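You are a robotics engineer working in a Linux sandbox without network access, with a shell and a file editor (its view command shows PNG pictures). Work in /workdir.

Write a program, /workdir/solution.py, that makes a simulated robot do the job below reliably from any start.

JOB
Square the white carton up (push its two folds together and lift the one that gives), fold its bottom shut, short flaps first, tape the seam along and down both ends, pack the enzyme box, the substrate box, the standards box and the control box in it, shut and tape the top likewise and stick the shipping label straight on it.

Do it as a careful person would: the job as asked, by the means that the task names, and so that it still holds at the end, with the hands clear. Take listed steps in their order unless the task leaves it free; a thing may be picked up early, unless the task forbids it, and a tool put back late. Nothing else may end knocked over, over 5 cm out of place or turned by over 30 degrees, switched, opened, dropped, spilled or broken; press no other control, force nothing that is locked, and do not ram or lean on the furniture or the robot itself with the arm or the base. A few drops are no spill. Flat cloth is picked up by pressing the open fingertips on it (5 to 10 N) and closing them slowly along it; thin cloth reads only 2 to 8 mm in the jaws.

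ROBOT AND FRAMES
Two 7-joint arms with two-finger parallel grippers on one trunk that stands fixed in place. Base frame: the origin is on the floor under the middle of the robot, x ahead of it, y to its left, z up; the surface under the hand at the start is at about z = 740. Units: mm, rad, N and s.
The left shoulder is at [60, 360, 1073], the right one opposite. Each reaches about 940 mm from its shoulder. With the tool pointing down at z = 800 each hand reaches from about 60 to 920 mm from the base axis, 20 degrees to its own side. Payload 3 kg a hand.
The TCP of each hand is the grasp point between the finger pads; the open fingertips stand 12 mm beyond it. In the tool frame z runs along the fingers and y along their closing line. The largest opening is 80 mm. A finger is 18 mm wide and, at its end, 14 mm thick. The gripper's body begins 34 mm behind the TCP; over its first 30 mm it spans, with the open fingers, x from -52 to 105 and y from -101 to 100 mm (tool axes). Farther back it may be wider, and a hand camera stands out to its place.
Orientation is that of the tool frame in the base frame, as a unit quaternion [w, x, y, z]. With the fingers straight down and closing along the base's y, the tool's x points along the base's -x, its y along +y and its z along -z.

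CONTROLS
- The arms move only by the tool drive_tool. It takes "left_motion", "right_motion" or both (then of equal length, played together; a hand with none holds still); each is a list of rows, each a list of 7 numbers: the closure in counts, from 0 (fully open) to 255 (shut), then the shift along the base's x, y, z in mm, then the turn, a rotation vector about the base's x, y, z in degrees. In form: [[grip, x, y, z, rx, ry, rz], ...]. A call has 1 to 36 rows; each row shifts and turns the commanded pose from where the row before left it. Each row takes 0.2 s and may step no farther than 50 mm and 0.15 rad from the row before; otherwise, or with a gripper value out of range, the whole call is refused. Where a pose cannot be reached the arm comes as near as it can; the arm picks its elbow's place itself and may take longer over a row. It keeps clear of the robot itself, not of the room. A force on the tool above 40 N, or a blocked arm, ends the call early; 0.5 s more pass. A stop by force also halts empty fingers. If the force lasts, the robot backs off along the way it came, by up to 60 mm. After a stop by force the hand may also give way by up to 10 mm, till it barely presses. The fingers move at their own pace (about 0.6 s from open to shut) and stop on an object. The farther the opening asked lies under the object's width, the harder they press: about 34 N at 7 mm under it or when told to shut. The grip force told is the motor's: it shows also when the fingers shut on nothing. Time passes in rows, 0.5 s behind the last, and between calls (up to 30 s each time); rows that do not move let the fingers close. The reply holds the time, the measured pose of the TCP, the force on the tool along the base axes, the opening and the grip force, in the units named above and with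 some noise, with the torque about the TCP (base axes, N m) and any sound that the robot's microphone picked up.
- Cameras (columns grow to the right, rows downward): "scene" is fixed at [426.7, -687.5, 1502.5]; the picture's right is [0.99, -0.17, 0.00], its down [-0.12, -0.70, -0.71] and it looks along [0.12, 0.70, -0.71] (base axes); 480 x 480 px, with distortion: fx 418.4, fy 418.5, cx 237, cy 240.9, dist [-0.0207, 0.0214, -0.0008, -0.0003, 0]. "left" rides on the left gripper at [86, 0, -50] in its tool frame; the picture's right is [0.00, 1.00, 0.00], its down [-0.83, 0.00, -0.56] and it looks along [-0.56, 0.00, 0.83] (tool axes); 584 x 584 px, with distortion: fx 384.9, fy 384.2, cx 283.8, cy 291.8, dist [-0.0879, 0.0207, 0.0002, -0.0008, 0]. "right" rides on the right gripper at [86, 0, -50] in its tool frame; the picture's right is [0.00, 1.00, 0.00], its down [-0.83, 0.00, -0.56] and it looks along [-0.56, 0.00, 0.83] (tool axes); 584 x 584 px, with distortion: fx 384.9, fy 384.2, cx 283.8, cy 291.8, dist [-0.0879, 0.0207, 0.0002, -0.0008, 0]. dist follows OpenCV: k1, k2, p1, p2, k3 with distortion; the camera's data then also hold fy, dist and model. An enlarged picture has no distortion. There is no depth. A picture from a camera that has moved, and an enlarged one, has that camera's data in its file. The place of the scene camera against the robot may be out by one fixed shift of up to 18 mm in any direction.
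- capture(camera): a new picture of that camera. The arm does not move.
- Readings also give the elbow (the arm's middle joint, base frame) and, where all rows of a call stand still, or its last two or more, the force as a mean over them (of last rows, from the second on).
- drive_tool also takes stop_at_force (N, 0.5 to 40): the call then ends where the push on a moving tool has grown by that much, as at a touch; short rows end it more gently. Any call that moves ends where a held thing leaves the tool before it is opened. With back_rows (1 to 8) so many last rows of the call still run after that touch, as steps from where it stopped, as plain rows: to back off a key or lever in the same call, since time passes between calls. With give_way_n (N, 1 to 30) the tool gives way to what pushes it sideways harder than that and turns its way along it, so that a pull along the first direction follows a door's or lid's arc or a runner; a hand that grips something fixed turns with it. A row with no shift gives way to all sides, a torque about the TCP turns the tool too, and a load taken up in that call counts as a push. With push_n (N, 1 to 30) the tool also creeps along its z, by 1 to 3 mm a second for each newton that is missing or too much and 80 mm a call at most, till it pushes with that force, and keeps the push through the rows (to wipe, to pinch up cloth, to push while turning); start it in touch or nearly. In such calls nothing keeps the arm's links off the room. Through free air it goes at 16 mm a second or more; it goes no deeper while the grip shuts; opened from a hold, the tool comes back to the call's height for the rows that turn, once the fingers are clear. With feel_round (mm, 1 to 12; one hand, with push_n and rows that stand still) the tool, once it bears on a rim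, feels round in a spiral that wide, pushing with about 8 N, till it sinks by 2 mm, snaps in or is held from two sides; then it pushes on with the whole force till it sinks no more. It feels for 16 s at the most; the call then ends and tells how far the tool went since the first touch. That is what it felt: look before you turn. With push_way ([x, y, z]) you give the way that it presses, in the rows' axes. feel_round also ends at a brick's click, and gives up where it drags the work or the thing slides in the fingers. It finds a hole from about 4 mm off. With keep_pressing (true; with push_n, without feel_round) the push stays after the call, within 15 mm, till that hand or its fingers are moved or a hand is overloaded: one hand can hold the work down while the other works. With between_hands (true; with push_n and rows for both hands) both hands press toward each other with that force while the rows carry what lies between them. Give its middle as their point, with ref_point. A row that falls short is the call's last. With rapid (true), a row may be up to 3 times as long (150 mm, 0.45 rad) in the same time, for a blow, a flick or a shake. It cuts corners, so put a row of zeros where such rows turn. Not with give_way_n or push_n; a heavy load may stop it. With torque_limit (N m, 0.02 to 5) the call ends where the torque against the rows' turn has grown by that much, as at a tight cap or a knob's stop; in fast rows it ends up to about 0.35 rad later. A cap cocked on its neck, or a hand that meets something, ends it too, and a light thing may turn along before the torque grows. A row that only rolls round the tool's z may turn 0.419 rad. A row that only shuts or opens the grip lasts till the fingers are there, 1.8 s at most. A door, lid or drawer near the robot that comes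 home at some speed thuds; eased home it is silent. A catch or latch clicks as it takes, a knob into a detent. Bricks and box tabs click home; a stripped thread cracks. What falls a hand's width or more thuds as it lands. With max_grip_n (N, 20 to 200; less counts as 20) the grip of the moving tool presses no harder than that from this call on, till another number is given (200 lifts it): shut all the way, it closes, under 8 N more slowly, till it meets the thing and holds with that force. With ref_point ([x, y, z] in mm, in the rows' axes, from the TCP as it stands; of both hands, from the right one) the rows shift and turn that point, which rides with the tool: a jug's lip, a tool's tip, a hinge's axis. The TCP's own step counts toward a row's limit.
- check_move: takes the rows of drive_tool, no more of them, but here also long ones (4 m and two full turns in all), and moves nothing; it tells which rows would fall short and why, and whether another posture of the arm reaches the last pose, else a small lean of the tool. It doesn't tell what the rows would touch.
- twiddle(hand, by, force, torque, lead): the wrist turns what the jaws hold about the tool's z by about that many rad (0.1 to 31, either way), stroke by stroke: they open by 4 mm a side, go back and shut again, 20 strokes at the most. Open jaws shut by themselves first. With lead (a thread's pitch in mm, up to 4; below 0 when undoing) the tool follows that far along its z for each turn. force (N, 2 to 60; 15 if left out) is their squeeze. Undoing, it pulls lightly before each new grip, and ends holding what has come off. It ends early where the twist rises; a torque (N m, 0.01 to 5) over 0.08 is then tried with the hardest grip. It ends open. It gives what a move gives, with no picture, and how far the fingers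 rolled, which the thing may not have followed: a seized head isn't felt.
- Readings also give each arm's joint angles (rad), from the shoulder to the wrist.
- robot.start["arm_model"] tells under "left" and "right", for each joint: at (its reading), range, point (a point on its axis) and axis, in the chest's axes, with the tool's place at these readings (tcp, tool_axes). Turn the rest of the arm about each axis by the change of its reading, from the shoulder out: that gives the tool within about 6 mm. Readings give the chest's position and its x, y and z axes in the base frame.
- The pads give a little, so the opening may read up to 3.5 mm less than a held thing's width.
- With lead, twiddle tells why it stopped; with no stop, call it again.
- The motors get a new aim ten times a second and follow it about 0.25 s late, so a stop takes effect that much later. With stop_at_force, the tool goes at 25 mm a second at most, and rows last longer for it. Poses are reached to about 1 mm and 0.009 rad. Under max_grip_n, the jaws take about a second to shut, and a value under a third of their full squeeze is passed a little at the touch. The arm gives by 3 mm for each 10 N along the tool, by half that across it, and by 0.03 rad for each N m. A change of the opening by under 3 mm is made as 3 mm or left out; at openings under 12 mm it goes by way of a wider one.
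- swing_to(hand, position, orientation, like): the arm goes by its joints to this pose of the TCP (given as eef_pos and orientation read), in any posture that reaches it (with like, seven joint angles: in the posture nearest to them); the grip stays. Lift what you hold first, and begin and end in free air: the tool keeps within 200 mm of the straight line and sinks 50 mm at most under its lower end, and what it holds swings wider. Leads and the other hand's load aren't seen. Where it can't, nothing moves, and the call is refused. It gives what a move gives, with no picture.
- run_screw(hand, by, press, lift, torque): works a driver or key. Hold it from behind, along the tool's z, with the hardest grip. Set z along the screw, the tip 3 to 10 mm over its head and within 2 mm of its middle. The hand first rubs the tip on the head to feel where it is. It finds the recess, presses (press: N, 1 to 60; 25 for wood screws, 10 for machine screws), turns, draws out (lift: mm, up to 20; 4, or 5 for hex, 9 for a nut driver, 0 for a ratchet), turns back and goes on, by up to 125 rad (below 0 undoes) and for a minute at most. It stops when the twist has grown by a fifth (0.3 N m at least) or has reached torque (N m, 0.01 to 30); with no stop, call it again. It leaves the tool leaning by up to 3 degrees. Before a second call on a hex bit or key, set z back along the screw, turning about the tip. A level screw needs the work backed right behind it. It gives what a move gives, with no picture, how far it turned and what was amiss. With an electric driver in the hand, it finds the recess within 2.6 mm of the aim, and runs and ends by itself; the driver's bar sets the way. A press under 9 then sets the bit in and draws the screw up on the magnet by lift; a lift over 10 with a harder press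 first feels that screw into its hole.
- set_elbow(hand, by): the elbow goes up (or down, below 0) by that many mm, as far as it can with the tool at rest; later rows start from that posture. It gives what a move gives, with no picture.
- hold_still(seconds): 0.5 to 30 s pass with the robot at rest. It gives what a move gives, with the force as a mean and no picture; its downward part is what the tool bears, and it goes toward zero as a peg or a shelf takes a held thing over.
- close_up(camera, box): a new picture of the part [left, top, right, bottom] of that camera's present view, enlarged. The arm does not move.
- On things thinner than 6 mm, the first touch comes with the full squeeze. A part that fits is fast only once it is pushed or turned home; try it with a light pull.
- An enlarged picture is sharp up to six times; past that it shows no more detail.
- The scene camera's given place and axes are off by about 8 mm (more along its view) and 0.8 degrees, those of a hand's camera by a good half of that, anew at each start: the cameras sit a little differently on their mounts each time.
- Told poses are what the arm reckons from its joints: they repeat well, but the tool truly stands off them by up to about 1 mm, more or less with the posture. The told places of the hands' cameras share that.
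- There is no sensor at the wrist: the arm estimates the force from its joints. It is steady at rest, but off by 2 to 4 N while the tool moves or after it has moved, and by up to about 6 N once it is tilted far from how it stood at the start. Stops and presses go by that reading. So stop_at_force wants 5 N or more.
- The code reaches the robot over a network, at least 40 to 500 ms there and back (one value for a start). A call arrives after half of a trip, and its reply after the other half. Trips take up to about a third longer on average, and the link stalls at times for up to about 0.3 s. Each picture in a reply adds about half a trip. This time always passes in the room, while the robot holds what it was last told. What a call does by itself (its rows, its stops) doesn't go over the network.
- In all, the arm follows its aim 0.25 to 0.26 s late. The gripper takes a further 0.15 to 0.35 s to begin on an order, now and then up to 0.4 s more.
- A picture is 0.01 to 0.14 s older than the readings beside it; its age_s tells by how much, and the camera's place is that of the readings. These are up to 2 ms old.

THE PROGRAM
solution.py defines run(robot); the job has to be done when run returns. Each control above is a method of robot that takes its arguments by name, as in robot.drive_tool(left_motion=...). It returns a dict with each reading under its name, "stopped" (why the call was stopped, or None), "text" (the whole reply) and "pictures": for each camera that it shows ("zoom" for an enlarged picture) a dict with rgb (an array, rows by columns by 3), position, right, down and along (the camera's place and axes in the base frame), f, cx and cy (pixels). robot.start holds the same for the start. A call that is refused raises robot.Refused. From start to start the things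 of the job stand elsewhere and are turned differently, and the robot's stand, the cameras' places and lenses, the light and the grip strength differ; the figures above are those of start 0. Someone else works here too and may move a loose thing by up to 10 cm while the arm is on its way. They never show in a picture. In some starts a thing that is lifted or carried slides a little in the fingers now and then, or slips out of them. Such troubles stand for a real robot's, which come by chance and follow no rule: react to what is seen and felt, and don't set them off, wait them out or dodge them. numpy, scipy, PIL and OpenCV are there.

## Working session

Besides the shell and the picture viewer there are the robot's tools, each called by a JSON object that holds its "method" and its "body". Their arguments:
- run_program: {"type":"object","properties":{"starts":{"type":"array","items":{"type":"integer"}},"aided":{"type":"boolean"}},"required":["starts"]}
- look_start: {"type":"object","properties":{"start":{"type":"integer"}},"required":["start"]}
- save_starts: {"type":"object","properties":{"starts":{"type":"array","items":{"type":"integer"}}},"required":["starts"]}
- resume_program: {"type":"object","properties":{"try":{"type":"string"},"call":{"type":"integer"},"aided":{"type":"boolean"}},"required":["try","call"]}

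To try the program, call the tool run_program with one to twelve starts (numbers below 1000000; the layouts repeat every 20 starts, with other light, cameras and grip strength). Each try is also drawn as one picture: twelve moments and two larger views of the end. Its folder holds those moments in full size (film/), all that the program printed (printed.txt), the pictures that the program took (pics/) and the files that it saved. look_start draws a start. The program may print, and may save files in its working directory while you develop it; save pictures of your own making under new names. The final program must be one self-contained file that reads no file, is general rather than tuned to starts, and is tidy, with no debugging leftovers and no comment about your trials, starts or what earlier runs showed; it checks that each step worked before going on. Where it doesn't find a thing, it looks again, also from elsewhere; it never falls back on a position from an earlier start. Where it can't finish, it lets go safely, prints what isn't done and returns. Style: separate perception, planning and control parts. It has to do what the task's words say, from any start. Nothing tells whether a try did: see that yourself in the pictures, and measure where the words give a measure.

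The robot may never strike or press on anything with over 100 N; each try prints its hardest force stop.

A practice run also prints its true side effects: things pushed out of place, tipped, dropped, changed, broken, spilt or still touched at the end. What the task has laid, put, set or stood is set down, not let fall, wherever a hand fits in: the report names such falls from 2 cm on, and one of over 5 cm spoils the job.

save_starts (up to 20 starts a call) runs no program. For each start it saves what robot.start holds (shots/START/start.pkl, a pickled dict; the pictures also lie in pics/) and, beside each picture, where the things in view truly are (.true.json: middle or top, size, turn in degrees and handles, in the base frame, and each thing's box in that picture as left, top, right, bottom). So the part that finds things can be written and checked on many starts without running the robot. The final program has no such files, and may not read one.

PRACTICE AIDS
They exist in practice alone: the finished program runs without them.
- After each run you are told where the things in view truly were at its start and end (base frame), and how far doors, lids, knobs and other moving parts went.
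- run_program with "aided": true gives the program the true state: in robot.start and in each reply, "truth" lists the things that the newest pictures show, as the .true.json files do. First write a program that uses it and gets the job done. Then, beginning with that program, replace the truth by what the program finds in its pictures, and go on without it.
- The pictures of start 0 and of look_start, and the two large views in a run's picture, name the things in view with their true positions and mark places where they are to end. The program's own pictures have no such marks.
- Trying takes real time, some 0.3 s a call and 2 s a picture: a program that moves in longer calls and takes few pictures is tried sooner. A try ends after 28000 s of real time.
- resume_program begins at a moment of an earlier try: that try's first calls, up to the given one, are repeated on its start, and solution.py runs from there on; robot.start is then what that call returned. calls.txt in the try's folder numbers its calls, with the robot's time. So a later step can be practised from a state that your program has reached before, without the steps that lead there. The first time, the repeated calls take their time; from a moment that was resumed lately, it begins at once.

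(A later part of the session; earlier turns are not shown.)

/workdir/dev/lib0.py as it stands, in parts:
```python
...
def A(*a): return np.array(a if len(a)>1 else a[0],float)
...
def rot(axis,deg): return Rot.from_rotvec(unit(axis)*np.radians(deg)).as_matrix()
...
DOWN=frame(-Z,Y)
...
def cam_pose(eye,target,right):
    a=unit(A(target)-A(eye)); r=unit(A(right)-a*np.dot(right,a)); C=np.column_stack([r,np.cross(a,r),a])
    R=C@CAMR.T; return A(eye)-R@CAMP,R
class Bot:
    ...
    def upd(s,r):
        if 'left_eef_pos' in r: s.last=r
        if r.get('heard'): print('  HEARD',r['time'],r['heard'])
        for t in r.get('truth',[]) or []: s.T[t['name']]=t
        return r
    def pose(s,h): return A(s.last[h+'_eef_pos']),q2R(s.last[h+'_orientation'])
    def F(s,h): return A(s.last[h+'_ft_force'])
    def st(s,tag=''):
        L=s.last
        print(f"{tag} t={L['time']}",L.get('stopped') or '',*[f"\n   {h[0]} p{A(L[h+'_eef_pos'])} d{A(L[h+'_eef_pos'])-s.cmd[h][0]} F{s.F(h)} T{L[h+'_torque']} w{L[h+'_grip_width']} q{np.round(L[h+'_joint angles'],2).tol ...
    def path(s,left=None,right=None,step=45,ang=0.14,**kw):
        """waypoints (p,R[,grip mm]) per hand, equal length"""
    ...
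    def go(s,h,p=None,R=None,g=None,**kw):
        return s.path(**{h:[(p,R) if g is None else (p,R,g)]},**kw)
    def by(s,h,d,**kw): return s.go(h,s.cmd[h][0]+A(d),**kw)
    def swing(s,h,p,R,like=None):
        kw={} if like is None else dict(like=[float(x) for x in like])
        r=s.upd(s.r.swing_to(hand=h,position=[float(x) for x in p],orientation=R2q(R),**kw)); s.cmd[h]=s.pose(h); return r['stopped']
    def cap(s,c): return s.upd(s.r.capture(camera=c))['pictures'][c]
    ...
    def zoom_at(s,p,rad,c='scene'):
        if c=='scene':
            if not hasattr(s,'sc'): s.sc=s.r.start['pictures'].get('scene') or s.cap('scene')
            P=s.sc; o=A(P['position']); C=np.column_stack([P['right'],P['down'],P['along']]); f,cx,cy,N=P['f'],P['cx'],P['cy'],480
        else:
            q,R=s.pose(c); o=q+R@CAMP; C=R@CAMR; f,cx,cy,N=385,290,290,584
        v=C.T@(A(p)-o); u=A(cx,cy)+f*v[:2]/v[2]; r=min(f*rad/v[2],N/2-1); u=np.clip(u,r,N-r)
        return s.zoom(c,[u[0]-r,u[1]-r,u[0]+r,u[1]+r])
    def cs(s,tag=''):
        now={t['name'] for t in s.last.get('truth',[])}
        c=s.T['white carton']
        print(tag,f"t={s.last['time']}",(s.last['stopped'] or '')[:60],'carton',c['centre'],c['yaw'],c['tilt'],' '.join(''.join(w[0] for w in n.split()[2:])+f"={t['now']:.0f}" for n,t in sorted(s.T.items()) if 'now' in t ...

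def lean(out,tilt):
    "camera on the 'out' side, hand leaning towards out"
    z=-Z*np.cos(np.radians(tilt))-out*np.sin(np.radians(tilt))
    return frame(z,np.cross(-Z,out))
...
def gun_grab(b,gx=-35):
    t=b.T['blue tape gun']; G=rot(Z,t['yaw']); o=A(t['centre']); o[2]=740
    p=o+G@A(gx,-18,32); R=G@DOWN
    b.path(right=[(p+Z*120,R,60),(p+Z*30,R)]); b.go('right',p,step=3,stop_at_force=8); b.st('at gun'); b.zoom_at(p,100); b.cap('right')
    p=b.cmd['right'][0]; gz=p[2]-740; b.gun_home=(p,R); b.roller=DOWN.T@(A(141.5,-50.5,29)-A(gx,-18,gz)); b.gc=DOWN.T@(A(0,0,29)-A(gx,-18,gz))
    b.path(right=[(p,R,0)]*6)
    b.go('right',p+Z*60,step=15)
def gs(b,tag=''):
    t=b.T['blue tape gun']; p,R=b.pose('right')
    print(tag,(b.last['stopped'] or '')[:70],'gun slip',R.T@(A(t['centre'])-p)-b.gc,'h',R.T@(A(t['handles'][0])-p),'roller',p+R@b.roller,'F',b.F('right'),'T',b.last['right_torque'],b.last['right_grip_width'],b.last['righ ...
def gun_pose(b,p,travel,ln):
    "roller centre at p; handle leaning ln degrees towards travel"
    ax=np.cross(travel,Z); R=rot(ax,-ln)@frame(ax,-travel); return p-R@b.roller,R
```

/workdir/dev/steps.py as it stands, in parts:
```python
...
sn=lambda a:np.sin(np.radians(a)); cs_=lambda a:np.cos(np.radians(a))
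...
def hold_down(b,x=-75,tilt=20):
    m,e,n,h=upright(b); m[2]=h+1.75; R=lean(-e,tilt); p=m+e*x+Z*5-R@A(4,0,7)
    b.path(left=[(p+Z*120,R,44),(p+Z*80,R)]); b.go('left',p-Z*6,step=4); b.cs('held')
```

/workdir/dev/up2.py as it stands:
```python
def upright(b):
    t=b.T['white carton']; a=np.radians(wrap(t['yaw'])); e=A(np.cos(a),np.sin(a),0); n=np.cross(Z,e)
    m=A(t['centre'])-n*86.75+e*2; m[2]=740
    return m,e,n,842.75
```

{"method": "resume_program", "body": {"try": "038_start12", "call": 281, "aided": true}}

```text
start 12: the program ran to its end; ended at 1050 s after 63 calls; force stops 1, the hardest at 45 N; side effects: none; picture: runs/039_start12/film.png
truly, at the start (base frame, mm): white carton middle [581.0, 90.0, 742.0], turned -93.0 degrees; enzyme box middle [472.0, 345.0, 758.0], turned 0.0 degrees; white carton inside top [537.0, 92.0, 828.0], turned -93.0 degrees; substrate box middle [620.0, 319.0, 759.0], turned 176.0 degrees; standards box middle [734.0, 297.0, 757.0], turned 45.0 degrees; control box middle [542.0, 499.0, 756.0], turned -172.0 degrees; white carton back top flap middle [666.0, -85.0, 752.0], turned to 0.0 degrees (shut 90.0, open 0.0); white carton back wall middle [572.0, -80.0, 752.0], turned to 178.0 degrees (shut 90.0, open 0.0); leaflet middle [885.0, -17.0, 873.0], turned -89.0 degrees; blue tape gun middle [664.0, -334.0, 769.0], turned 0.0 degrees; white carton left bottom flap middle [494.0, 130.0, 749.0], turned to 0.0 degrees (shut 90.0, open 0.0); white carton left wall middle [583.0, 125.0, 749.0], turned to 2.0 degrees (shut 90.0, open 0.0); white carton back bottom flap middle [478.0, -75.0, 752.0], turned to 0.0 degrees (shut 90.0, open 0.0); white carton front bottom flap middle [488.0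, 95.0, 742.0], turned to 0.0 degrees (shut 90.0, open 0.0); white carton front top flap middle [675.0, 85.0, 742.0], turned to 0.0 degrees (shut 90.0, open 0.0); white carton left top flap middle [673.0, 120.0, 749.0], turned to 0.0 degrees (shut 90.0, open 0.0)
truly, at the end (base frame, mm): white carton middle [530.0, 146.0, 793.0], turned 6.0 degrees; enzyme box middle [543.0, 102.0, 762.0], turned -85.0 degrees; substrate box middle [552.0, 20.0, 762.0], turned 96.0 degrees; standards box middle [486.0, 28.0, 764.0], turned -74.0 degrees; control box middle [475.0, 105.0, 763.0], turned 86.0 degrees; shipping label middle [581.0, -517.0, 815.0], turned -72.0 degrees; white carton left top flap middle [462.0, 52.0, 849.0], turned to 76.8 degrees (shut 90.0, open 0.0); white carton left wall middle [420.0, 47.0, 793.0], turned to 88.5 degrees (shut 90.0, open 0.0); white carton left bottom flap middle [463.0, 53.0, 746.0], turned to 89.7 degrees (shut 90.0, open 0.0); white carton front top flap middle [527.0, 177.0, 874.0], turned to -45.1 degrees (shut 90.0, open 0.0); white carton back top flap middle [556.0, -57.0, 873.0], turned to -45.7 degrees (shut 90.0, open 0.0); white carton back wall middle [553.0, -26.0, 792.0], turned to 91.5 degrees (shut 90.0, open 0.0); white carton right top flap middle [620.0, 68.0, 838.0], turned to 92.1 degrees (shut 90.0, open 0.0); white carton front bottom flap middle [535.0, 104.0, 742.0], turned to 89.9 degrees (shut 90.0, open 0.0); white carton back bottom flap middle [548.0, 17.0, 742.0], turned to 89.9 degrees (shut 90.0, open 0.0); white carton right wall middle [663.0, 73.0, 793.0], turned to 88.5 degrees (shut 90.0, open 0.0)
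truly, parts that move: white carton back top flap turns from 90 (shut) to 0 (open) degrees: 0 at the start, -47.4 to 0 on the way, -45.7 at the end; white carton back wall turns from 90 (shut) to 0 (open) degrees: 178 at the start, 91.3 to 178 on the way, 91.5 at the end; white carton left bottom flap turns from 90 (shut) to 0 (open) degrees: 0 at the start, 0 to 89.9 on the way, 89.7 at the end; white carton left wall turns from 90 (shut) to 0 (open) degrees: 2 at the start, 2 to 88.7 on the way, 88.5 at the end; white carton back bottom flap turns from 90 (shut) to 0 (open) degrees: 0 at the start, 0 to 90 on the way, 89.9 at the end; white carton front bottom flap turns from 90 (shut) to 0 (open) degrees: 0 at the start, 0 to 90.2 on the way, 89.9 at the end; white carton front top flap turns from 90 (shut) to 0 (open) degrees: 0 at the start, -45.7 to 0 on the way, -45.1 at the end; white carton left top flap turns from 90 (shut) to 0 (open) degrees: 0 at the start, -0.1 to 130 on the way, 76.8 at the end
1 [123.0, 148.7] [114.1, 110.1]
STOP stopped in row 10 (left hand): the force on the tool passed its limit at 45 N (the readings are from after the stop); the commanded pose is now the measured one ('left', array([433.9,  57.9, 807.2])) ('right', array([648. ,  47.3, 807.3]))
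1 [129.8, 131.4] [76.8, 85.6]
1 [127.1, 152.1] [76.8, 90.0]
5 [127.5, 151.6] [76.8, 92.1]
20 [127.6, 151.0] [76.8, 92.1]
30 [128.2, 151.0] [76.8, 92.1]
60 [128.0, 149.8] [76.8, 92.1]
120 [127.8, 150.1] [76.8, 92.1]
[76.8, 92.1]
[76.8, 92.1]
[76.8, 92.1]
time: 1050.3
left_eef_pos: [419.3, 56.8, 884.7]
left_orientation: [-0.052, 0.699, 0.711, 0.052]
left_ft_force: [0.7, -0.6, 1.5]
left_torque: [0.03, 0.27, 0.01]
left_grip_width: 79.5
left_gripper_force: 0.1
left_joint angles: [-1.161, -0.412, 1.925, 2.412, 0.428, 0.735, -1.122]
left_elbow: [69.9, 189.1, 1351.1]
right_eef_pos: [694.8, 80.8, 1010.2]
right_orientation: [0.051, 0.711, -0.7, 0.05]
right_ft_force: [-0.6, -0.4, -0.7]
right_torque: [0.05, 0.13, 0.06]
right_grip_width: 80.0
right_gripper_
['stopped', 'text', 'time', 'left_eef_pos', 'left_orientation', 'left_ft_force', 'left_torque', 'left_grip_width', 'left_gripper_force', 'left_joint angles', 'left_elbow', 'right_eef_pos', 'right_orientation', 'right_ft_force', 'right_torque', 'right_grip_width', 'right_gripper_force', 'right_joint angles', 'right_elbow', 'right hand out of reach, approached as far as the arm can', "right joints allow a turn about the tool's z of", 'chest position', 'chest axes', 'stops so far', 'truth', 'pictures']
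```

```bash
cd /workdir
cat >> dev/lib0.py <<'E'
def sync(b,*hs):
    for h in hs or('left','right'):
        d=np.linalg.norm(b.pose(h)[0]-b.cmd[h][0])
        if d>3: print('SYNC',h,b.pose(h)[0]-b.cmd[h][0],b.last[h+'_joint angles'])
        b.cmd[h]=b.pose(h)
def hold(b,t): b.upd(b.r.hold_still(seconds=t))
E
cat > dev/flaps.py <<'E'
def short_flaps(b,anear,afar):
    m,e,n,h=upright(b); m[2]=h-3.5
    def P(out,cam,a,r=50,gap=0):
        R=lean(cam,-8); s=np.sign(R[:,1]@out); r=min(r,36/max(-cs_(a),1e-3))
        d=Z*cs_(a)-out*sn(a); f=out*cs_(a)+Z*sn(a)
        if a<90: return m+out*121.75+d*(r+14)+f*(1.75+gap+np.interp(a,(0,15),(5,0)))-R@A(-9,-s*54,12),R,80
        return m+out*121.75+d*r+f*(1.75+gap)-R@A(-9,-s*40,12),R,80
    both=lambda L,**k:b.path(left=[P(e,n,min(x[0],afar),*x[1:]) for x in L],right=[P(-e,-n,min(x[0],anear),*x[1:]) for x in L],**k)
    L,Rr=P(e,n,0,110,10),P(-e,-n,0,110,10)
    b.path(left=[(L[0]+n*150,)+L[1:],L],right=[(Rr[0]-n*150,)+Rr[1:],Rr]); sync(b)
    both([(0,50,10),(0,50,2)],step=12)
    for a0,a1 in((0,90),(90,155)):
        stop=both([(a,) for a in range(a0+5,a1+1,5)]); b.cs(a1); assert not stop
    hold(b,6)
    both([(a,) for a in range(150,84,-10)]); b.path(right=[(b.cmd['right'][0]+Z*25,None)]*2,left=[(b.cmd['left'][0]+Z*110,None),(b.cmd['left'][0]+Z*110+n*200,None)]); b.cs('rel'); sync(b)
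def latch(b):
    m,e,n,h=upright(b); m[2]=h
    R=lean(-n,0); p=m-e*(121.75-32)-n*25+Z*(12-1.75)
    b.path(right=[(p+Z*25,R,50),(p+Z*4,R)],step=10); b.go('right',p-Z*7,step=2); b.cs('rim')
    def P(a,r=60,gap=0,out=n):
        d=Z*cs_(a)-out*sn(a); f=out*cs_(a)+Z*sn(a)
        R=lean(out,np.interp(a,(-45,60),(65,45))); return m-e*62+out*86.75+d*r+f*(1.75+gap+5)-R@A(-4,0,7),R,70
    w=P(-45,70,35); b.path(left=[(w[0]+Z*110,)+w[1:]]); b.path(left=[P(-45,88,35),P(-45,75,8)],step=15); sync(b,'left')
    for a0,a1 in((-45,0),(0,20),(20,45)):
        stop=b.path(left=[P(a,np.interp(a,(-45,45),(75,62))) for a in range(a0+5,a1+1,5)]); b.cs(a1); assert not stop
    hold(b,6)
    b.path(left=[P(a) for a in(35,25,15,5,-10)]); b.by('left',Z*100+n*80); b.by('right',Z*15,step=5); b.by('right',Z*110); b.by('right',-n*200); b.cs('latched'); sync(b)
def long_flaps(b,a0=-45):
    m,e,n,h=upright(b); m[2]=h
    def P(out,a,r=55,gap=0):
        d=Z*cs_(a)-out*sn(a); f=out*cs_(a)+Z*sn(a)
        R=lean(out,np.interp(a,(-45,60),(65,35))); return m+out*86.75+d*r+f*(1.75+gap+5)-R@A(-4,0,7),R,70
    both=lambda L,**k:b.path(left=[P(n,max(x[0],aL),*x[1:]) for x in L],right=[P(-n,*x) for x in L],**k)
    up=lambda w:(w[0]+Z*110,)+w[1:]; aL=20
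    b.path(left=[up(P(n,a0,70,35))],right=[up(P(-n,a0,70,35))]); both([(a0,88,35),(a0,75,8)],step=15); sync(b); aL=35
    for a0,a1 in((a0,-20),(-20,0),(0,20),(20,35),(35,50),(50,90)):
        stop=both([(a,np.interp(a,(-45,90),(75,55))) for a in range(a0+5,a1+1,5)]); b.cs(a1); assert not stop
    hold(b,6)
    both([(a,) for a in range(90,30,-5)]); b.path(**{k:[(b.cmd[k][0]+Z*70+s*n*150,None)] for k,s in(('left',1),('right',-1))}); b.cs('rel'); sync(b)
E
cat > dev/e15.py <<'E'
def run(robot):
    b=Bot(robot); hold(b,.5); sync(b); b.cap('scene'); short_flaps(b,125,155); latch(b); long_flaps(b); b.cap('scene'); hold(b,.5)
E
./mk lib0.py steps.py up2.py flaps.py e15.py
```

```text
(no output)
```

{"method": "resume_program", "body": {"try": "037_start12", "call": 273, "aided": true}}

```text
start 12: the program crashed; ended at 717 s after 28 calls; force stops 1, the hardest at 46 N; side effects: kit carton back top is still touched; kit carton front top is still touched; picture: runs/040_start12/film.png
truly, at the start (base frame, mm): white carton middle [581.0, 90.0, 742.0], turned -93.0 degrees; enzyme box middle [472.0, 345.0, 758.0], turned 0.0 degrees; white carton inside top [537.0, 92.0, 828.0], turned -93.0 degrees; substrate box middle [620.0, 319.0, 759.0], turned 176.0 degrees; standards box middle [734.0, 297.0, 757.0], turned 45.0 degrees; control box middle [542.0, 499.0, 756.0], turned -172.0 degrees; white carton back top flap middle [666.0, -85.0, 752.0], turned to 0.0 degrees (shut 90.0, open 0.0); white carton back wall middle [572.0, -80.0, 752.0], turned to 178.0 degrees (shut 90.0, open 0.0); leaflet middle [885.0, -17.0, 873.0], turned -89.0 degrees; blue tape gun middle [664.0, -334.0, 769.0], turned 0.0 degrees; white carton left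 bottom flap middle [494.0, 130.0, 749.0], turned to 0.0 degrees (shut 90.0, open 0.0); white carton left wall middle [583.0, 125.0, 749.0], turned to 2.0 degrees (shut 90.0, open 0.0); white carton back bottom flap middle [478.0, -75.0, 752.0], turned to 0.0 degrees (shut 90.0, open 0.0); white carton front bottom flap middle [488.0, 95.0, 742.0], turned to 0.0 degrees (shut 90.0, open 0.0); white carton front top flap middle [675.0, 85.0, 742.0], turned to 0.0 degrees (shut 90.0, open 0.0); white carton left top flap middle [673.0, 120.0, 749.0], turned to 0.0 degrees (shut 90.0, open 0.0)
truly, at the end (base frame, mm): white carton middle [542.0, 125.0, 792.0], turned 1.0 degrees; shipping label middle [581.0, -517.0, 815.0], turned -72.0 degrees; white carton front top flap middle [543.0, 116.0, 885.0], turned to 12.1 degrees (shut 90.0, open 0.0); white carton back top flap middle [547.0, -36.0, 884.0], turned to 17.5 degrees (shut 90.0, open 0.0); white carton back wall middle [547.0, -49.0, 792.0], turned to 90.5 degrees (shut 90.0, open 0.0); white carton right top flap middle [623.0, 40.0, 839.0], turned to 90.3 degrees (shut 90.0, open 0.0); white carton front bottom flap middle [543.0, 82.0, 742.0], turned to 90.0 degrees (shut 90.0, open 0.0); white carton right wall middle [667.0, 41.0, 792.0], turned to 89.5 degrees (shut 90.0, open 0.0); leaflet middle [885.0, -17.0, 873.0], turned -89.0 degrees; blue tape gun middle [667.0, -337.0, 769.0], turned 0.0 degrees
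truly, parts that move: white carton back top flap turns from 90 (shut) to 0 (open) degrees: 0 at the start, -46 to 17.5 on the way, 17.5 at the end; white carton back wall turns from 90 (shut) to 0 (open) degrees: 178 at the start, 90.2 to 178 on the way, 90.5 at the end; white carton left bottom flap turns from 90 (shut) to 0 (open) degrees: 0 at the start, 0 to 0 on the way, 0 at the end; white carton left wall turns from 90 (shut) to 0 (open) degrees: 2 at the start, 2 to 89.8 on the way, 89.5 at the end; white carton back bottom flap turns from 90 (shut) to 0 (open) degrees: 0 at the start, 0 to 90.1 on the way, 90 at the end; white carton front bottom flap turns from 90 (shut) to 0 (open) degrees: 0 at the start, 0 to 90.2 on the way, 90 at the end; white carton front top flap turns from 90 (shut) to 0 (open) degrees: 0 at the start, -45.7 to 43.1 on the way, 12.1 at the end; white carton left top flap turns from 90 (shut) to 0 (open) degrees: 0 at the start, -0.1 to 122.1 on the way, 80.1 at the end
f=91 rw=89 FL [-0.7 -1.4 -0.8] FR [-0.3 -0.1  0.4]
rim t=680.7  carton [537.0, 139.0, 792.0] 1.0 90 bbf=90 btf=-46 fbf=90 ftf=-46 ltf=91 lw=89 rbf=90 rtf=91 rw=89 FL [-0.1  0.5  1. ] FR [-2.6 -5.5 14.5]
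0 t=688.4  carton [537.0, 139.0, 792.0] 1.0 90 bbf=90 btf=-46 fbf=90 ftf=1 ltf=91 lw=89 rbf=90 rtf=90 rw=89 FL [0.2 2.5 0.7] FR [-2.5 -5.7 14.1]
20 t=690.0  carton [537.0, 139.0, 792.0] 1.0 90 bbf=90 btf=-46 fbf=90 ftf=21 ltf=91 lw=89 rbf=90 rtf=90 rw=89 FL [0.  1.2 1. ] FR [-2.2 -5.8 15. ]
45 t=691.6  carton [537.0, 139.0, 792.0] 1.0 90 bbf=90 btf=-46 fbf=90 ftf=43 ltf=91 lw=89 rbf=90 rtf=90 rw=89 FL [-2.2  4.   6.8] FR [-2.  -5.7 13.5]
latched t=705.8  carton [537.0, 139.0, 792.0] 1.0 90 bbf=90 btf=-46 fbf=90 ftf=6 ltf=79 lw=89 rbf=90 rtf=90 rw=89 FL [ 0.7 -0.8  0.2] FR [-1.4  0.3 -0.3]
-20 t=712.5  carton [539.0, 107.0, 792.0] 1.0 90 bbf=90 btf=8 fbf=90 ftf=12 ltf=79 lw=90 rbf=90 rtf=90 rw=90 FL [1.3 0.  3.1] FR [-2.7 -4.  -2.4]
0 t=714.0  carton [540.0, 113.0, 792.0] 1.0 88 bbf=90 btf=15 fbf=90 ftf=13 ltf=80 lw=90 rbf=90 rtf=90 rw=90 FL [ 1.1 11.9  4.8] FR [ -2.7 -17.6   2.9]
20 t=715.5  carton [542.0, 125.0, 792.0] 1.0 90 bbf=90 btf=17 fbf=90 ftf=14 ltf=80 lw=90 rbf=90 rtf=90 rw=90 FL [ 1.8 29.1  9.2] FR [ -2.3 -38.    5. ]
STOP stopped in row 2 (right hand): the force on the tool passed its limit at 46 N (the readings are from after the stop); the commanded pose is now the measured one ('left', array([542.9, 129.2, 908. ])) ('right', array([547.6, -44. , 912.7]))
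35 t=716.6 stopped in row 2 (right hand): the force on the tool passed  carton [542.0, 125.0, 792.0] 1.0 90 bbf=90 btf=17 fbf=90 ftf=12 ltf=80 lw=90 rbf=90 rtf=90 rw=90 FL [-0.2  2.7  1.9] FR [-0.5 -6.7  1. ]
Traceback (most recent call last):
  File "solution.py", line 235, in run
    b=Bot(robot); hold(b,.5); sync(b); b.cap('scene'); short_flaps(b,125,155); latch(b); long_flaps(b); b.cap('scene'); hold(b,.5)
                                                                                         ~~~~~~~~~~^^^
  File "solution.py", line 231, in long_flaps
    stop=both([(a,np.interp(a,(-45,90),(75,55))) for a in range(a0+5,a1+1,5)]); b.cs(a1); assert not stop
                                                                                                 ^^^^^^^^
AssertionError
```

```bash
cd /workdir && sed -n 283,292p runs/040_start12/calls.txt | tr '\n' ';'; cat > dev/e16.py <<'E'
def run(robot):
    b=Bot(robot); hold(b,.5); sync(b); b.cap('scene'); m,e,n,h=upright(b); m[2]=h
    def P(a,r=60,gap=0,out=n):
        d=Z*cs_(a)-out*sn(a); f=out*cs_(a)+Z*sn(a)
        R=lean(out,np.interp(a,(-45,60),(65,45))); return m-e*62+out*86.75+d*r+f*(1.75+gap+5)-R@A(-4,0,7),R,70
    def pr(t): b.cap('left'); print(t,[b.T[f'white carton {s} top flap']['now'] for s in('front','left')],b.F('left'))
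    pr('held')
    for a in(35,25,15,5,-10): b.path(left=[P(a)]); pr(a)
    b.by('right',Z*8); b.by('right',-n*20); b.by('right',-Z*12,step=3)
    for am in(60,75,90):
        b.path(left=[P(a) for a in range(0,am+1,5)]); hold(b,6); pr(am); b.path(left=[P(a) for a in range(am,-6,-5)]); pr('rest')
    b.by('right',Z*25); pr('up')
E
./mk lib0.py steps.py up2.py e16.py
```

```text
283 678.8 s drive_tool;284 680.7 s drive_tool;285 683.4 s drive_tool;286 685.9 s drive_tool;287 688.4 s drive_tool;288 690.0 s drive_tool;289 691.6 s drive_tool;290 698.3 s hold_still;291 700.2 s drive_tool;292 701.5 s drive_tool;
```

{"method": "resume_program", "body": {"try": "040_start12", "call": 290, "aided": true}}

```text
start 12: the program ran to its end; ended at 757 s after 33 calls; force stops 0; side effects: none; picture: runs/041_start12/film.png
truly, at the start (base frame, mm): white carton middle [581.0, 90.0, 742.0], turned -93.0 degrees; enzyme box middle [472.0, 345.0, 758.0], turned 0.0 degrees; white carton inside top [537.0, 92.0, 828.0], turned -93.0 degrees; substrate box middle [620.0, 319.0, 759.0], turned 176.0 degrees; standards box middle [734.0, 297.0, 757.0], turned 45.0 degrees; control box middle [542.0, 499.0, 756.0], turned -172.0 degrees; white carton back top flap middle [666.0, -85.0, 752.0], turned to 0.0 degrees (shut 90.0, open 0.0); white carton back wall middle [572.0, -80.0, 752.0], turned to 178.0 degrees (shut 90.0, open 0.0); leaflet middle [885.0, -17.0, 873.0], turned -89.0 degrees; blue tape gun middle [664.0, -334.0, 769.0], turned 0.0 degrees; white carton left bottom flap middle [494.0, 130.0, 749.0], turned to 0.0 degrees (shut 90.0, open 0.0); white carton left wall middle [583.0, 125.0, 749.0], turned to 2.0 degrees (shut 90.0,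 open 0.0); white carton back bottom flap middle [478.0, -75.0, 752.0], turned to 0.0 degrees (shut 90.0, open 0.0); white carton front bottom flap middle [488.0, 95.0, 742.0], turned to 0.0 degrees (shut 90.0, open 0.0); white carton front top flap middle [675.0, 85.0, 742.0], turned to 0.0 degrees (shut 90.0, open 0.0); white carton left top flap middle [673.0, 120.0, 749.0], turned to 0.0 degrees (shut 90.0, open 0.0)
truly, at the end (base frame, mm): white carton middle [537.0, 139.0, 792.0], turned 1.0 degrees; enzyme box middle [547.0, 93.0, 762.0], turned -90.0 degrees; substrate box middle [547.0, 10.0, 763.0], turned 91.0 degrees; standards box middle [483.0, 25.0, 764.0], turned -79.0 degrees; shipping label middle [581.0, -517.0, 815.0], turned -72.0 degrees; white carton left top flap middle [462.0, 52.0, 840.0], turned to 88.4 degrees (shut 90.0, open 0.0); white carton front top flap middle [538.0, 104.0, 869.0], turned to 52.7 degrees (shut 90.0, open 0.0); white carton left wall middle [419.0, 50.0, 792.0], turned to 88.7 degrees (shut 90.0, open 0.0); white carton back top flap middle [544.0, -66.0, 873.0], turned to -45.9 degrees (shut 90.0, open 0.0); white carton back wall middle [544.0, -35.0, 792.0], turned to 91.3 degrees (shut 90.0, open 0.0); white carton left bottom flap middle [462.0, 52.0, 745.0], turned to 89.8 degrees (shut 90.0, open 0.0); white carton right top flap middle [619.0, 52.0, 839.0], turned to 90.5 degrees (shut 90.0, open 0.0); white carton right bottom flap middle [619.0, 52.0, 745.0], turned to 89.8 degrees (shut 90.0, open 0.0); white carton right wall middle [662.0, 53.0, 792.0], turned to 88.7 degrees (shut 90.0, open 0.0); blue tape gun middle [667.0, -337.0, 769.0], turned 0.0 degrees; leaflet middle [885.0, -17.0, 873.0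], turned -89.0 degrees
truly, parts that move: white carton back top flap turns from 90 (shut) to 0 (open) degrees: 0 at the start, -46 to 0 on the way, -45.9 at the end; white carton back wall turns from 90 (shut) to 0 (open) degrees: 178 at the start, 91.3 to 178 on the way, 91.3 at the end; white carton left bottom flap turns from 90 (shut) to 0 (open) degrees: 0 at the start, 0 to 89.8 on the way, 89.8 at the end; white carton left wall turns from 90 (shut) to 0 (open) degrees: 2 at the start, 2 to 88.7 on the way, 88.7 at the end; white carton back bottom flap turns from 90 (shut) to 0 (open) degrees: 0 at the start, 0 to 90.1 on the way, 90.1 at the end; white carton front bottom flap turns from 90 (shut) to 0 (open) degrees: 0 at the start, 0 to 90.2 on the way, 90.1 at the end; white carton front top flap turns from 90 (shut) to 0 (open) degrees: 0 at the start, -45.7 to 90.5 on the way, 52.7 at the end; white carton left top flap turns from 90 (shut) to 0 (open) degrees: 0 at the start, -0.1 to 122.1 on the way, 88.4 at the end
held [43.2, 91.0] [-1.5  3.4  6.7]
35 [36.8, 91.0] [ 1.2 -2.4  2.4]
25 [27.2, 91.0] [ 0.4 -0.9  0.9]
15 [17.8, 91.0] [ 0.8 -1.5 -1.4]
5 [8.3, 91.0] [ 2.  -2.6  1.1]
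-10 [7.0, 91.0] [ 0.4 -1.6 -2.1]
60 [64.8, 91.0] [-0.1  5.9  4.7]
rest [28.2, 91.0] [-0.3 -3.5 -0.9]
75 [82.5, 91.0] [1.8 1.9 4.9]
rest [46.1, 91.0] [ 0.2 -1.2 -0.8]
90 [90.5, 91.0] [-1.3  4.6 27.7]
rest [53.2, 91.0] [ 2.  -2.7 -2.3]
up [52.7, 91.0] [ 0.7 -1.4 -1.7]
```

```bash
cd /workdir
python3 - <<'E'
s=open('dev/flaps.py').read()
s=s[:s.index('def latch')]+'''def top_flaps(b):
    m,e,n,h=upright(b); m[2]=h
    R=lean(-n,0); p=m-e*(121.75-32)-n*40+Z*(12-1.75)
    b.path(right=[(p+Z*25,R,50),(p+Z*4,R)],step=10); b.go('right',p-Z*7,step=2); b.cs('rim')
    def P(out,x,a,r=60,gap=0):
        d=Z*cs_(a)-out*sn(a); f=out*cs_(a)+Z*sn(a)
        R=lean(out,np.interp(a,(-45,60),(65,35))); return m+e*x+out*86.75+d*r+f*(1.75+gap+5)-R@A(-4,0,7),R,70
    def fold(hand,out,x):
        w=P(out,x,-45,70,35); b.path(**{hand:[(w[0]+Z*110,)+w[1:]]}); b.path(**{hand:[P(out,x,-45,88,35),P(out,x,-45,75,8)]},step=15); sync(b,hand)
        for a0,a1 in((-45,0),(0,45),(45,90)):
            stop=b.path(**{hand:[P(out,x,a,np.interp(a,(-45,90),(75,52))) for a in range(a0+5,a1+1,5)]}); b.cs(a1); assert not stop
    fold('left',n,-62); b.by('left',-Z*3); b.cs('press')
    b.by('right',Z*15,step=5); b.by('right',Z*110); b.by('right',-n*150); fold('right',-n,-62); hold(b,6)
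    b.path(left=[P(n,-62,a,52) for a in range(90,30,-5)],right=[P(-n,-62,a,52) for a in range(90,30,-5)]); b.path(**{k:[(b.cmd[k][0]+Z*70+s*n*150,None)] for k,s in(('left',1),('right',-1))}); b.cs('rel'); sync(b)
def tape(b):
    b.swing('right',(600,-330,1000),DOWN,like=(0,0,0,2,0,1,0)); b.cap('right'); gun_grab(b,-45); gs(b,'lift'); b.cap('scene'); hold_down(b)
    m,e,n,h=upright(b); m[2]=h+1.75; G=lambda x,z,l=0:gun_pose(b,m+e*x+Z*z,-e,l)
    def g(t): print(t,b.F('right'),b.F('left'))
    b.path(right=[(b.cmd['right'][0]+A(-100,0,200),None),gun_pose(b,m+e*100-n*250+Z*60,-e,0),G(150,60)],step=30,ang=.1)
    b.path(right=[G(145,-52)],step=20); sync(b,'right'); b.st()
    b.path(right=[G(128,-52)],step=3); g('wall'); b.path(right=[G(128,0)],step=4); g('up')
    b.path(right=[G(121+np.interp(a,(0,90),(7,9))*cs_(a),9*sn(a),-a/9) for a in(30,60,90)],step=3); g('edge')
    b.path(right=[G(50,9,-10)],step=8); g('50')
    b.by('left',Z*30,step=5)
    R=lean(n,35); p=m+e*60+n*62+Z*5-R@A(4,0,7)
    b.path(left=[(b.cmd['left'][0]+n*160+Z*10,None),(p+n*80+Z*40,R,60),(p+Z*10,R)],step=25); sync(b,'left'); b.go('left',p-Z*5,step=3)
    b.path(right=[G(-60,9,10),G(-121,9,20)],step=8); g('end')
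    for a,r,l in((30,9,30),(60,10,45),(90,12,55)):
        b.path(right=[G(-122-r*sn(a),r*cs_(a)-a/30,l)],step=3,ang=.05); g(f'edge{a}')
    for x,z in ((133,-8),(131,-12),(130.5,-25),(130.5,-48)):
        b.path(right=[G(-x,z,55)],step=4); g(f'wall {x} {z}')
    for l in (46,43,41,38):
        b.path(right=[G(-134,-48,l)]*3,ang=.02); g(l)
        if 'snap' in b.last['text']: break
    b.path(right=[G(-180,-48,40)],step=8)
    b.by('left',Z*20,step=5); b.by('left',Z*100+n*100)
    p,R=b.gun_home
    b.path(right=[G(-180,80,30),(A(500,-300,1100),None),(p+Z*120,R)],step=30,ang=.1); b.go('right',p+Z*10,step=20); sync(b); b.go('right',p,step=3); b.path(right=[(None,None,60)]*2); b.by('right',Z*200)
    b.go('right',*cam_pose(m-e*220+Z*230-n*50,m-e*50-Z*30,n)); b.cap('right'); b.go('right',(500,-350,1100),DOWN); b.zoom_at(m,200); b.cs(); hold(b,.5)
'''
open('dev/flaps.py','w').write(s)
E
cat > dev/e15.py <<'E'
def run(robot):
    b=Bot(robot); hold(b,.5); sync(b); b.cap('scene'); top_flaps(b); tape(b)
E
./mk lib0.py steps.py up2.py flaps.py e15.py
```

```text
(no output)
```

{"method": "resume_program", "body": {"try": "040_start12", "call": 282, "aided": true}}

```text
start 12: the program ran to its end; ended at 833 s after 66 calls; force stops 0; side effects: none; picture: runs/042_start12/film.png
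truly, at the start (base frame, mm): white carton middle [581.0, 90.0, 742.0], turned -93.0 degrees; enzyme box middle [472.0, 345.0, 758.0], turned 0.0 degrees; white carton inside top [537.0, 92.0, 828.0], turned -93.0 degrees; substrate box middle [620.0, 319.0, 759.0], turned 176.0 degrees; standards box middle [734.0, 297.0, 757.0], turned 45.0 degrees; control box middle [542.0, 499.0, 756.0], turned -172.0 degrees; white carton back top flap middle [666.0, -85.0, 752.0], turned to 0.0 degrees (shut 90.0, open 0.0); white carton back wall middle [572.0, -80.0, 752.0], turned to 178.0 degrees (shut 90.0, open 0.0); leaflet middle [885.0, -17.0, 873.0], turned -89.0 degrees; blue tape gun middle [664.0, -334.0, 769.0], turned 0.0 degrees; white carton left bottom flap middle [494.0, 130.0, 749.0], turned to 0.0 degrees (shut 90.0, open 0.0); white carton left wall middle [583.0, 125.0, 749.0], turned to 2.0 degrees (shut 90.0, open 0.0); white carton back bottom flap middle [478.0, -75.0, 752.0], turned to 0.0 degrees (shut 90.0, open 0.0); white carton front bottom flap middle [488.0, 95.0, 742.0], turned to 0.0 degrees (shut 90.0, open 0.0); white carton front top flap middle [675.0, 85.0, 742.0], turned to 0.0 degrees (shut 90.0, open 0.0); white carton left top flap middle [673.0, 120.0, 749.0], turned to 0.0 degrees (shut 90.0, open 0.0)
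truly, at the end (base frame, mm): white carton middle [538.0, 139.0, 792.0], turned 1.0 degrees; shipping label middle [581.0, -517.0, 815.0], turned -72.0 degrees; white carton front top flap middle [538.0, 96.0, 843.0], turned to 90.3 degrees (shut 90.0, open 0.0); white carton right top flap middle [619.0, 52.0, 839.0], turned to 90.5 degrees (shut 90.0, open 0.0); white carton back top flap middle [543.0, 8.0, 843.0], turned to 90.1 degrees (shut 90.0, open 0.0); white carton right wall middle [663.0, 54.0, 792.0], turned to 88.7 degrees (shut 90.0, open 0.0); white carton left top flap middle [462.0, 52.0, 839.0], turned to 90.0 degrees (shut 90.0, open 0.0); white carton front bottom flap middle [538.0, 96.0, 742.0], turned to 90.0 degrees (shut 90.0, open 0.0); white carton left wall middle [419.0, 50.0, 792.0], turned to 88.7 degrees (shut 90.0, open 0.0); white carton back wall middle [544.0, -35.0, 792.0], turned to 91.3 degrees (shut 90.0, open 0.0); white carton back bottom flap middle [543.0, 8.0, 742.0], turned to 90.0 degrees (shut 90.0, open 0.0); label feeder middle [606.0, -508.0, 777.0], turned -72.0 degrees; blue tape gun middle [669.0, -339.0, 769.0], turned 0.0 degrees; leaflet middle [885.0, -17.0, 873.0], turned -89.0 degrees
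truly, parts that move: white carton back top flap turns from 90 (shut) to 0 (open) degrees: 0 at the start, -46 to 90.3 on the way, 90.1 at the end; white carton back wall turns from 90 (shut) to 0 (open) degrees: 178 at the start, 91.3 to 178 on the way, 91.3 at the end; white carton left bottom flap turns from 90 (shut) to 0 (open) degrees: 0 at the start, 0 to 0 on the way, 0 at the end; white carton left wall turns from 90 (shut) to 0 (open) degrees: 2 at the start, 2 to 88.8 on the way, 88.7 at the end; white carton back bottom flap turns from 90 (shut) to 0 (open) degrees: 0 at the start, 0 to 90.1 on the way, 90 at the end; white carton front bottom flap turns from 90 (shut) to 0 (open) degrees: 0 at the start, 0 to 90.2 on the way, 90 at the end; white carton front top flap turns from 90 (shut) to 0 (open) degrees: 0 at the start, -45.7 to 90.3 on the way, 90.3 at the end; white carton left top flap turns from 90 (shut) to 0 (open) degrees: 0 at the start, -0.1 to 122.1 on the way, 90 at the end
w=89 FL [-1.3 -2.8 28.6] FR [-0.3 -3.6  4.8]
90 t=714.1  carton [537.0, 139.0, 792.0] 1.0 90 bbf=90 btf=90 fbf=90 ftf=90 ltf=90 lw=89 rbf=90 rtf=91 rw=89 FL [-0.4 -3.4 27.2] FR [-1.4  1.4 17.2]
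rel t=726.2  carton [537.0, 139.0, 792.0] 1.0 90 bbf=90 btf=53 fbf=90 ftf=53 ltf=88 lw=89 rbf=90 rtf=90 rw=89 FL [-0.3 -2.6 -0.2] FR [-1.5 -0.8 -0.4]
STOP stopped in row 10 (right hand): the force on the tool changed by as much as was asked; the commanded pose now lies on the row's line, as far along as the tool got ('right', array([ 622.5, -355.1,  780.4]))
at gun t=734.7 stopped in row 10 (right hand): the force on the tool changed by as much as was asked; the commanded pose now lies on the row's line, as far along as the tool got 
   l p[474.3 271.4 961.7] d[0.3 0.  0. ] F[ 0.5 -0.2 -1.2] T[-0.37, 0.11, -0.02] w69.5 q[-1.77, 1.0, 1.63, 2.66, -0.43, 0.67, -1.26] 
   r p[ 622.5 -355.1  780.4] d[0. 0. 0.] F[-2.9  0.8  1.7] T[-0.17, -0.18, 0.2] w60.0 q[0.02, 0.55, -0.01, 2.15, 0.0, 0.43, 0.01]
lift  gun slip [-0.1 -1.   0. ] h [48.9  0.4 12.6] roller [ 807.5 -386.   825.6] F [-2.1 -1.  -3.9] T [-0.1, 0.11, -0.01] 22.0 33.9 []
held t=747.9  carton [537.0, 139.0, 792.0] 1.0 90 btf=90 fbf=90 ftf=90 ltf=90 lw=89 rtf=90 rw=89 FL [ 0.3  2.7 19.4] FR [-0.9 -0.7 -4. ]
 t=758.8  
   l p[467.3  49.7 858.6] d[ 0.4 -1.3  7.2] F[-0.7  3.2 20.9] T[-0.1, 0.39, -0.11] w43.0 q[-1.81, -0.3, 2.48, 2.51, -0.34, 0.14, 1.06] 
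   r p[718.2  45.  978.8] d[0. 0. 0.] F[-1.9 -0.6 -3.5] T[-0.16, 0.02, 0.04] w22.0 q[0.18, 0.82, 0.2, 1.48, 1.67, 1.25, 0.8]
  HEARD 760.7 rip
wall [ 4.4 -0.4 -3.6] [-0.2  2.9 19.8]
  HEARD 764.0 snap, rip, rip
up [ 2.9 -0.5 -2. ] [-0.3  2.7 19.7]
edge [1.9 0.8 1.1] [-0.3  2.7 19.7]
  HEARD 769.2 rip, rip
50 [ 0.2 -1.1  5.9] [ 0.6  2.9 19.2]
  HEARD 786.3 rip, rip, rip, rip
end [-0.6  0.1  5.2] [-2.  -0.1 16.2]
edge30 [-1.2 -0.5 -2. ] [-1.8 -0.2 16.4]
edge60 [-3.3 -0.6 -0.2] [ 0.1  0.3 16.1]
  HEARD 797.7 rip
edge90 [-2.1 -0.8 -3. ] [-0.5  0.3 16.8]
wall 133 -8 [-4.4  0.1 -2.5] [ 0.3  0.1 16.3]
wall 131 -12 [-8.4 -1.9 -1.7] [ 0.6 -0.2 15.9]
  HEARD 801.4 rip
wall 130.5 -25 [-8.5 -1.  -1.2] [ 0.4  0.1 16.1]
  HEARD 803.3 rip
wall 130.5 -48 [-7.5 -0.7 -2.4] [ 0.5  0.  16.5]
  HEARD 806.0 snap, rip, snap, rip
46 [-2.7 -2.3 -4.8] [ 0.8  0.  16.3]
  HEARD 818.4 snap
SYNC right [1.  3.1 0.5] [0.154, 0.532, -0.127, 2.147, 0.138, 0.475, -0.08]
 t=831.7  carton [538.0, 139.0, 792.0] 1.0 90 btf=90 fbf=90 ftf=90 ltf=90 lw=89 rtf=90 rw=89 FL [ 0.1 -0.4 -0.7] FR [-1.7  0.1 -1.4]
```

```bash
cd /workdir && ./p | cut -c1-200 | head -22; N=3 ./v 3 450
```

```text
rim t=682.6  carton [537.0, 139.0, 792.0] 1.0 90 bbf=90 btf=-46 fbf=90 ftf=-46 ltf=91 lw=89 rbf=90 rtf=91 rw=89 FL [-0.3 -1.8  0. ] FR [-3.7 -3.1 16.6]
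0 t=690.7  carton [537.0, 139.0, 792.0] 1.0 90 bbf=90 btf=-46 fbf=90 ftf=1 ltf=91 lw=89 rbf=90 rtf=90 rw=89 FL [ 0.6  1.3 -1.4] FR [-3.5 -2.8 16.3]
45 t=693.2  carton [537.0, 139.0, 792.0] 1.0 90 bbf=90 btf=-46 fbf=90 ftf=44 ltf=91 lw=89 rbf=90 rtf=90 rw=89 FL [-1.4  2.9  4.5] FR [-3.4 -2.5 16.2]
90 t=695.7  carton [537.0, 139.0, 792.0] 1.0 90 bbf=90 btf=-46 fbf=90 ftf=90 ltf=91 lw=89 rbf=90 rtf=91 rw=89 FL [ 0.4 -3.5 18.3] FR [-3.2 -2.9 16.4]
press t=696.6  carton [537.0, 139.0, 792.0] 1.0 90 bbf=90 btf=-46 fbf=90 ftf=90 ltf=91 lw=89 rbf=90 rtf=91 rw=89 FL [-0.8 -3.4 27.1] FR [-2.7 -2.8 16.1]
0 t=709.1  carton [537.0, 139.0, 792.0] 1.0 90 bbf=90 btf=1 fbf=90 ftf=90 ltf=90 lw=89 rbf=90 rtf=91 rw=89 FL [-1.2 -3.7 27.9] FR [-0.1 -4.2 -0.1]
45 t=711.6  carton [537.0, 139.0, 792.0] 1.0 90 bbf=90 btf=44 fbf=90 ftf=90 ltf=90 lw=89 rbf=90 rtf=91 rw=89 FL [-1.3 -2.8 28.6] FR [-0.3 -3.6  4.8]
90 t=714.1  carton [537.0, 139.0, 792.0] 1.0 90 bbf=90 btf=90 fbf=90 ftf=90 ltf=90 lw=89 rbf=90 rtf=91 rw=89 FL [-0.4 -3.4 27.2] FR [-1.4  1.4 17.2]
rel t=726.2  carton [537.0, 139.0, 792.0] 1.0 90 bbf=90 btf=53 fbf=90 ftf=53 ltf=88 lw=89 rbf=90 rtf=90 rw=89 FL [-0.3 -2.6 -0.2] FR [-1.5 -0.8 -0.4]
STOP stopped in row 10 (right hand): the force on the tool changed by as much as was asked; the commanded pose now lies on the row's line, as far along as the tool got ('right', array([ 622.5, -355.1,
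at gun t=734.7 stopped in row 10 (right hand): the force on the tool changed by as much as was asked; the commanded pose now lies on the row's line, as far along as the tool got 
   l p[474.3 271.4 961.7] d[0.3 0.  0. ] F[ 0.5 -0.2 -1.2] T[-0.37, 0.11, -0.02] w69.5 q[-1.77, 1.0, 1.63, 2.66, -0.43, 0.67, -1.26] 
   r p[ 622.5 -355.1  780.4] d[0. 0. 0.] F[-2.9  0.8  1.7] T[-0.17, -0.18, 0.2] w60.0 q[0.02, 0.55, -0.01, 2.15, 0.0, 0.43, 0.01]
lift  gun slip [-0.1 -1.   0. ] h [48.9  0.4 12.6] roller [ 807.5 -386.   825.6] F [-2.1 -1.  -3.9] T [-0.1, 0.11, -0.01] 22.0 33.9 []
held t=747.9  carton [537.0, 139.0, 792.0] 1.0 90 btf=90 fbf=90 ftf=90 ltf=90 lw=89 rtf=90 rw=89 FL [ 0.3  2.7 19.4] FR [-0.9 -0.7 -4. ]
 t=758.8  
   l p[467.3  49.7 858.6] d[ 0.4 -1.3  7.2] F[-0.7  3.2 20.9] T[-0.1, 0.39, -0.11] w43.0 q[-1.81, -0.3, 2.48, 2.51, -0.34, 0.14, 1.06] 
   r p[718.2  45.  978.8] d[0. 0. 0.] F[-1.9 -0.6 -3.5] T[-0.16, 0.02, 0.04] w22.0 q[0.18, 0.82, 0.2, 1.48, 1.67, 1.25, 0.8]
  HEARD 760.7 rip
wall [ 4.4 -0.4 -3.6] [-0.2  2.9 19.8]
  HEARD 764.0 snap, rip, rip
up [ 2.9 -0.5 -2. ] [-0.3  2.7 19.7]
```

View /workdir/tmp/m1.jpg

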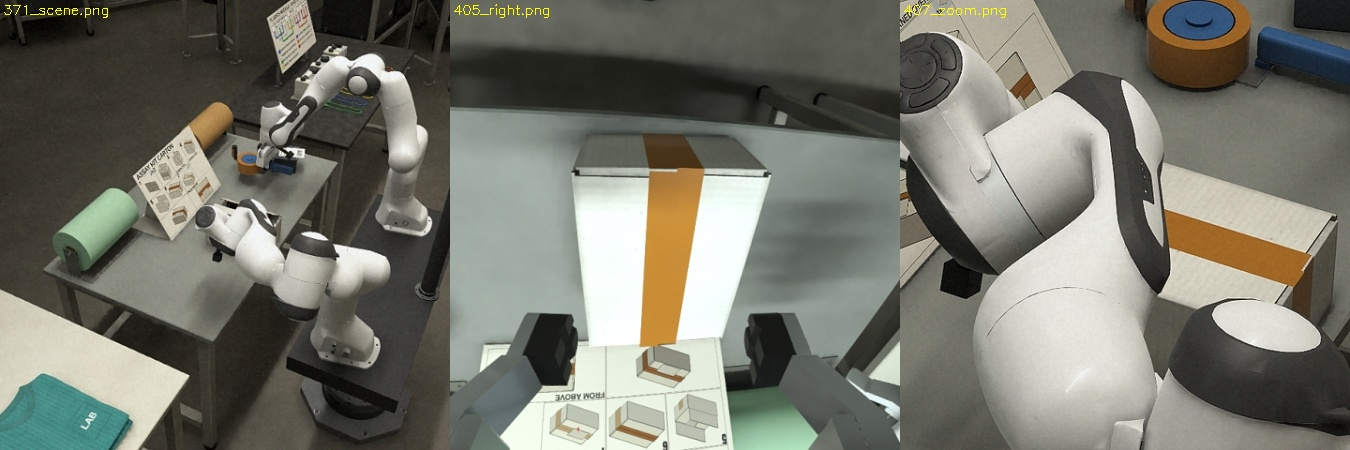

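```bash
cd /workdir; grep -n hold_still runs/042_start12/calls.txt | tail -3; grep -E "758.8|801.4" runs/042_start12/calls.txt; cat > dev/e16.py <<'E'
def run(robot):
    b=Bot(robot); hold(b,.5); sync(b); b.swing('left',(500,400,1050),DOWN,like=(0,0,0,2,0,1,0)); b.cap('scene'); m,e,n,h=upright(b); m[2]=h
    b.zoom_at(m-e*123-Z*45,90)
    b.go('right',*cam_pose(m+e*215+Z*110-n*100,m+e*123-Z*40,-e)); b.cap('right'); b.go('right',(500,-350,1100),DOWN); sync(b)
    t=b.T['shipping label']; print(t,b.T['label feeder']); c=A(t['centre']); v=rot(Z,t['yaw'])@Y; u=np.cross(Z,v)
    b.go('right',*cam_pose(c-v*70+Z*190,c-v*20,u)); b.cap('right')
    b.go('right',*cam_pose(c-v*90+u*170+Z*100,c-v*40,-v)); b.zoom_at(c-v*30,70,'right'); hold(b,.5)
E
./mk lib0.py steps.py up2.py e16.py
```

```text
283:283 678.1 s hold_still
301:301 720.8 s hold_still
348:348 833.2 s hold_still
318 758.8 s drive_tool
332 801.4 s drive_tool
```

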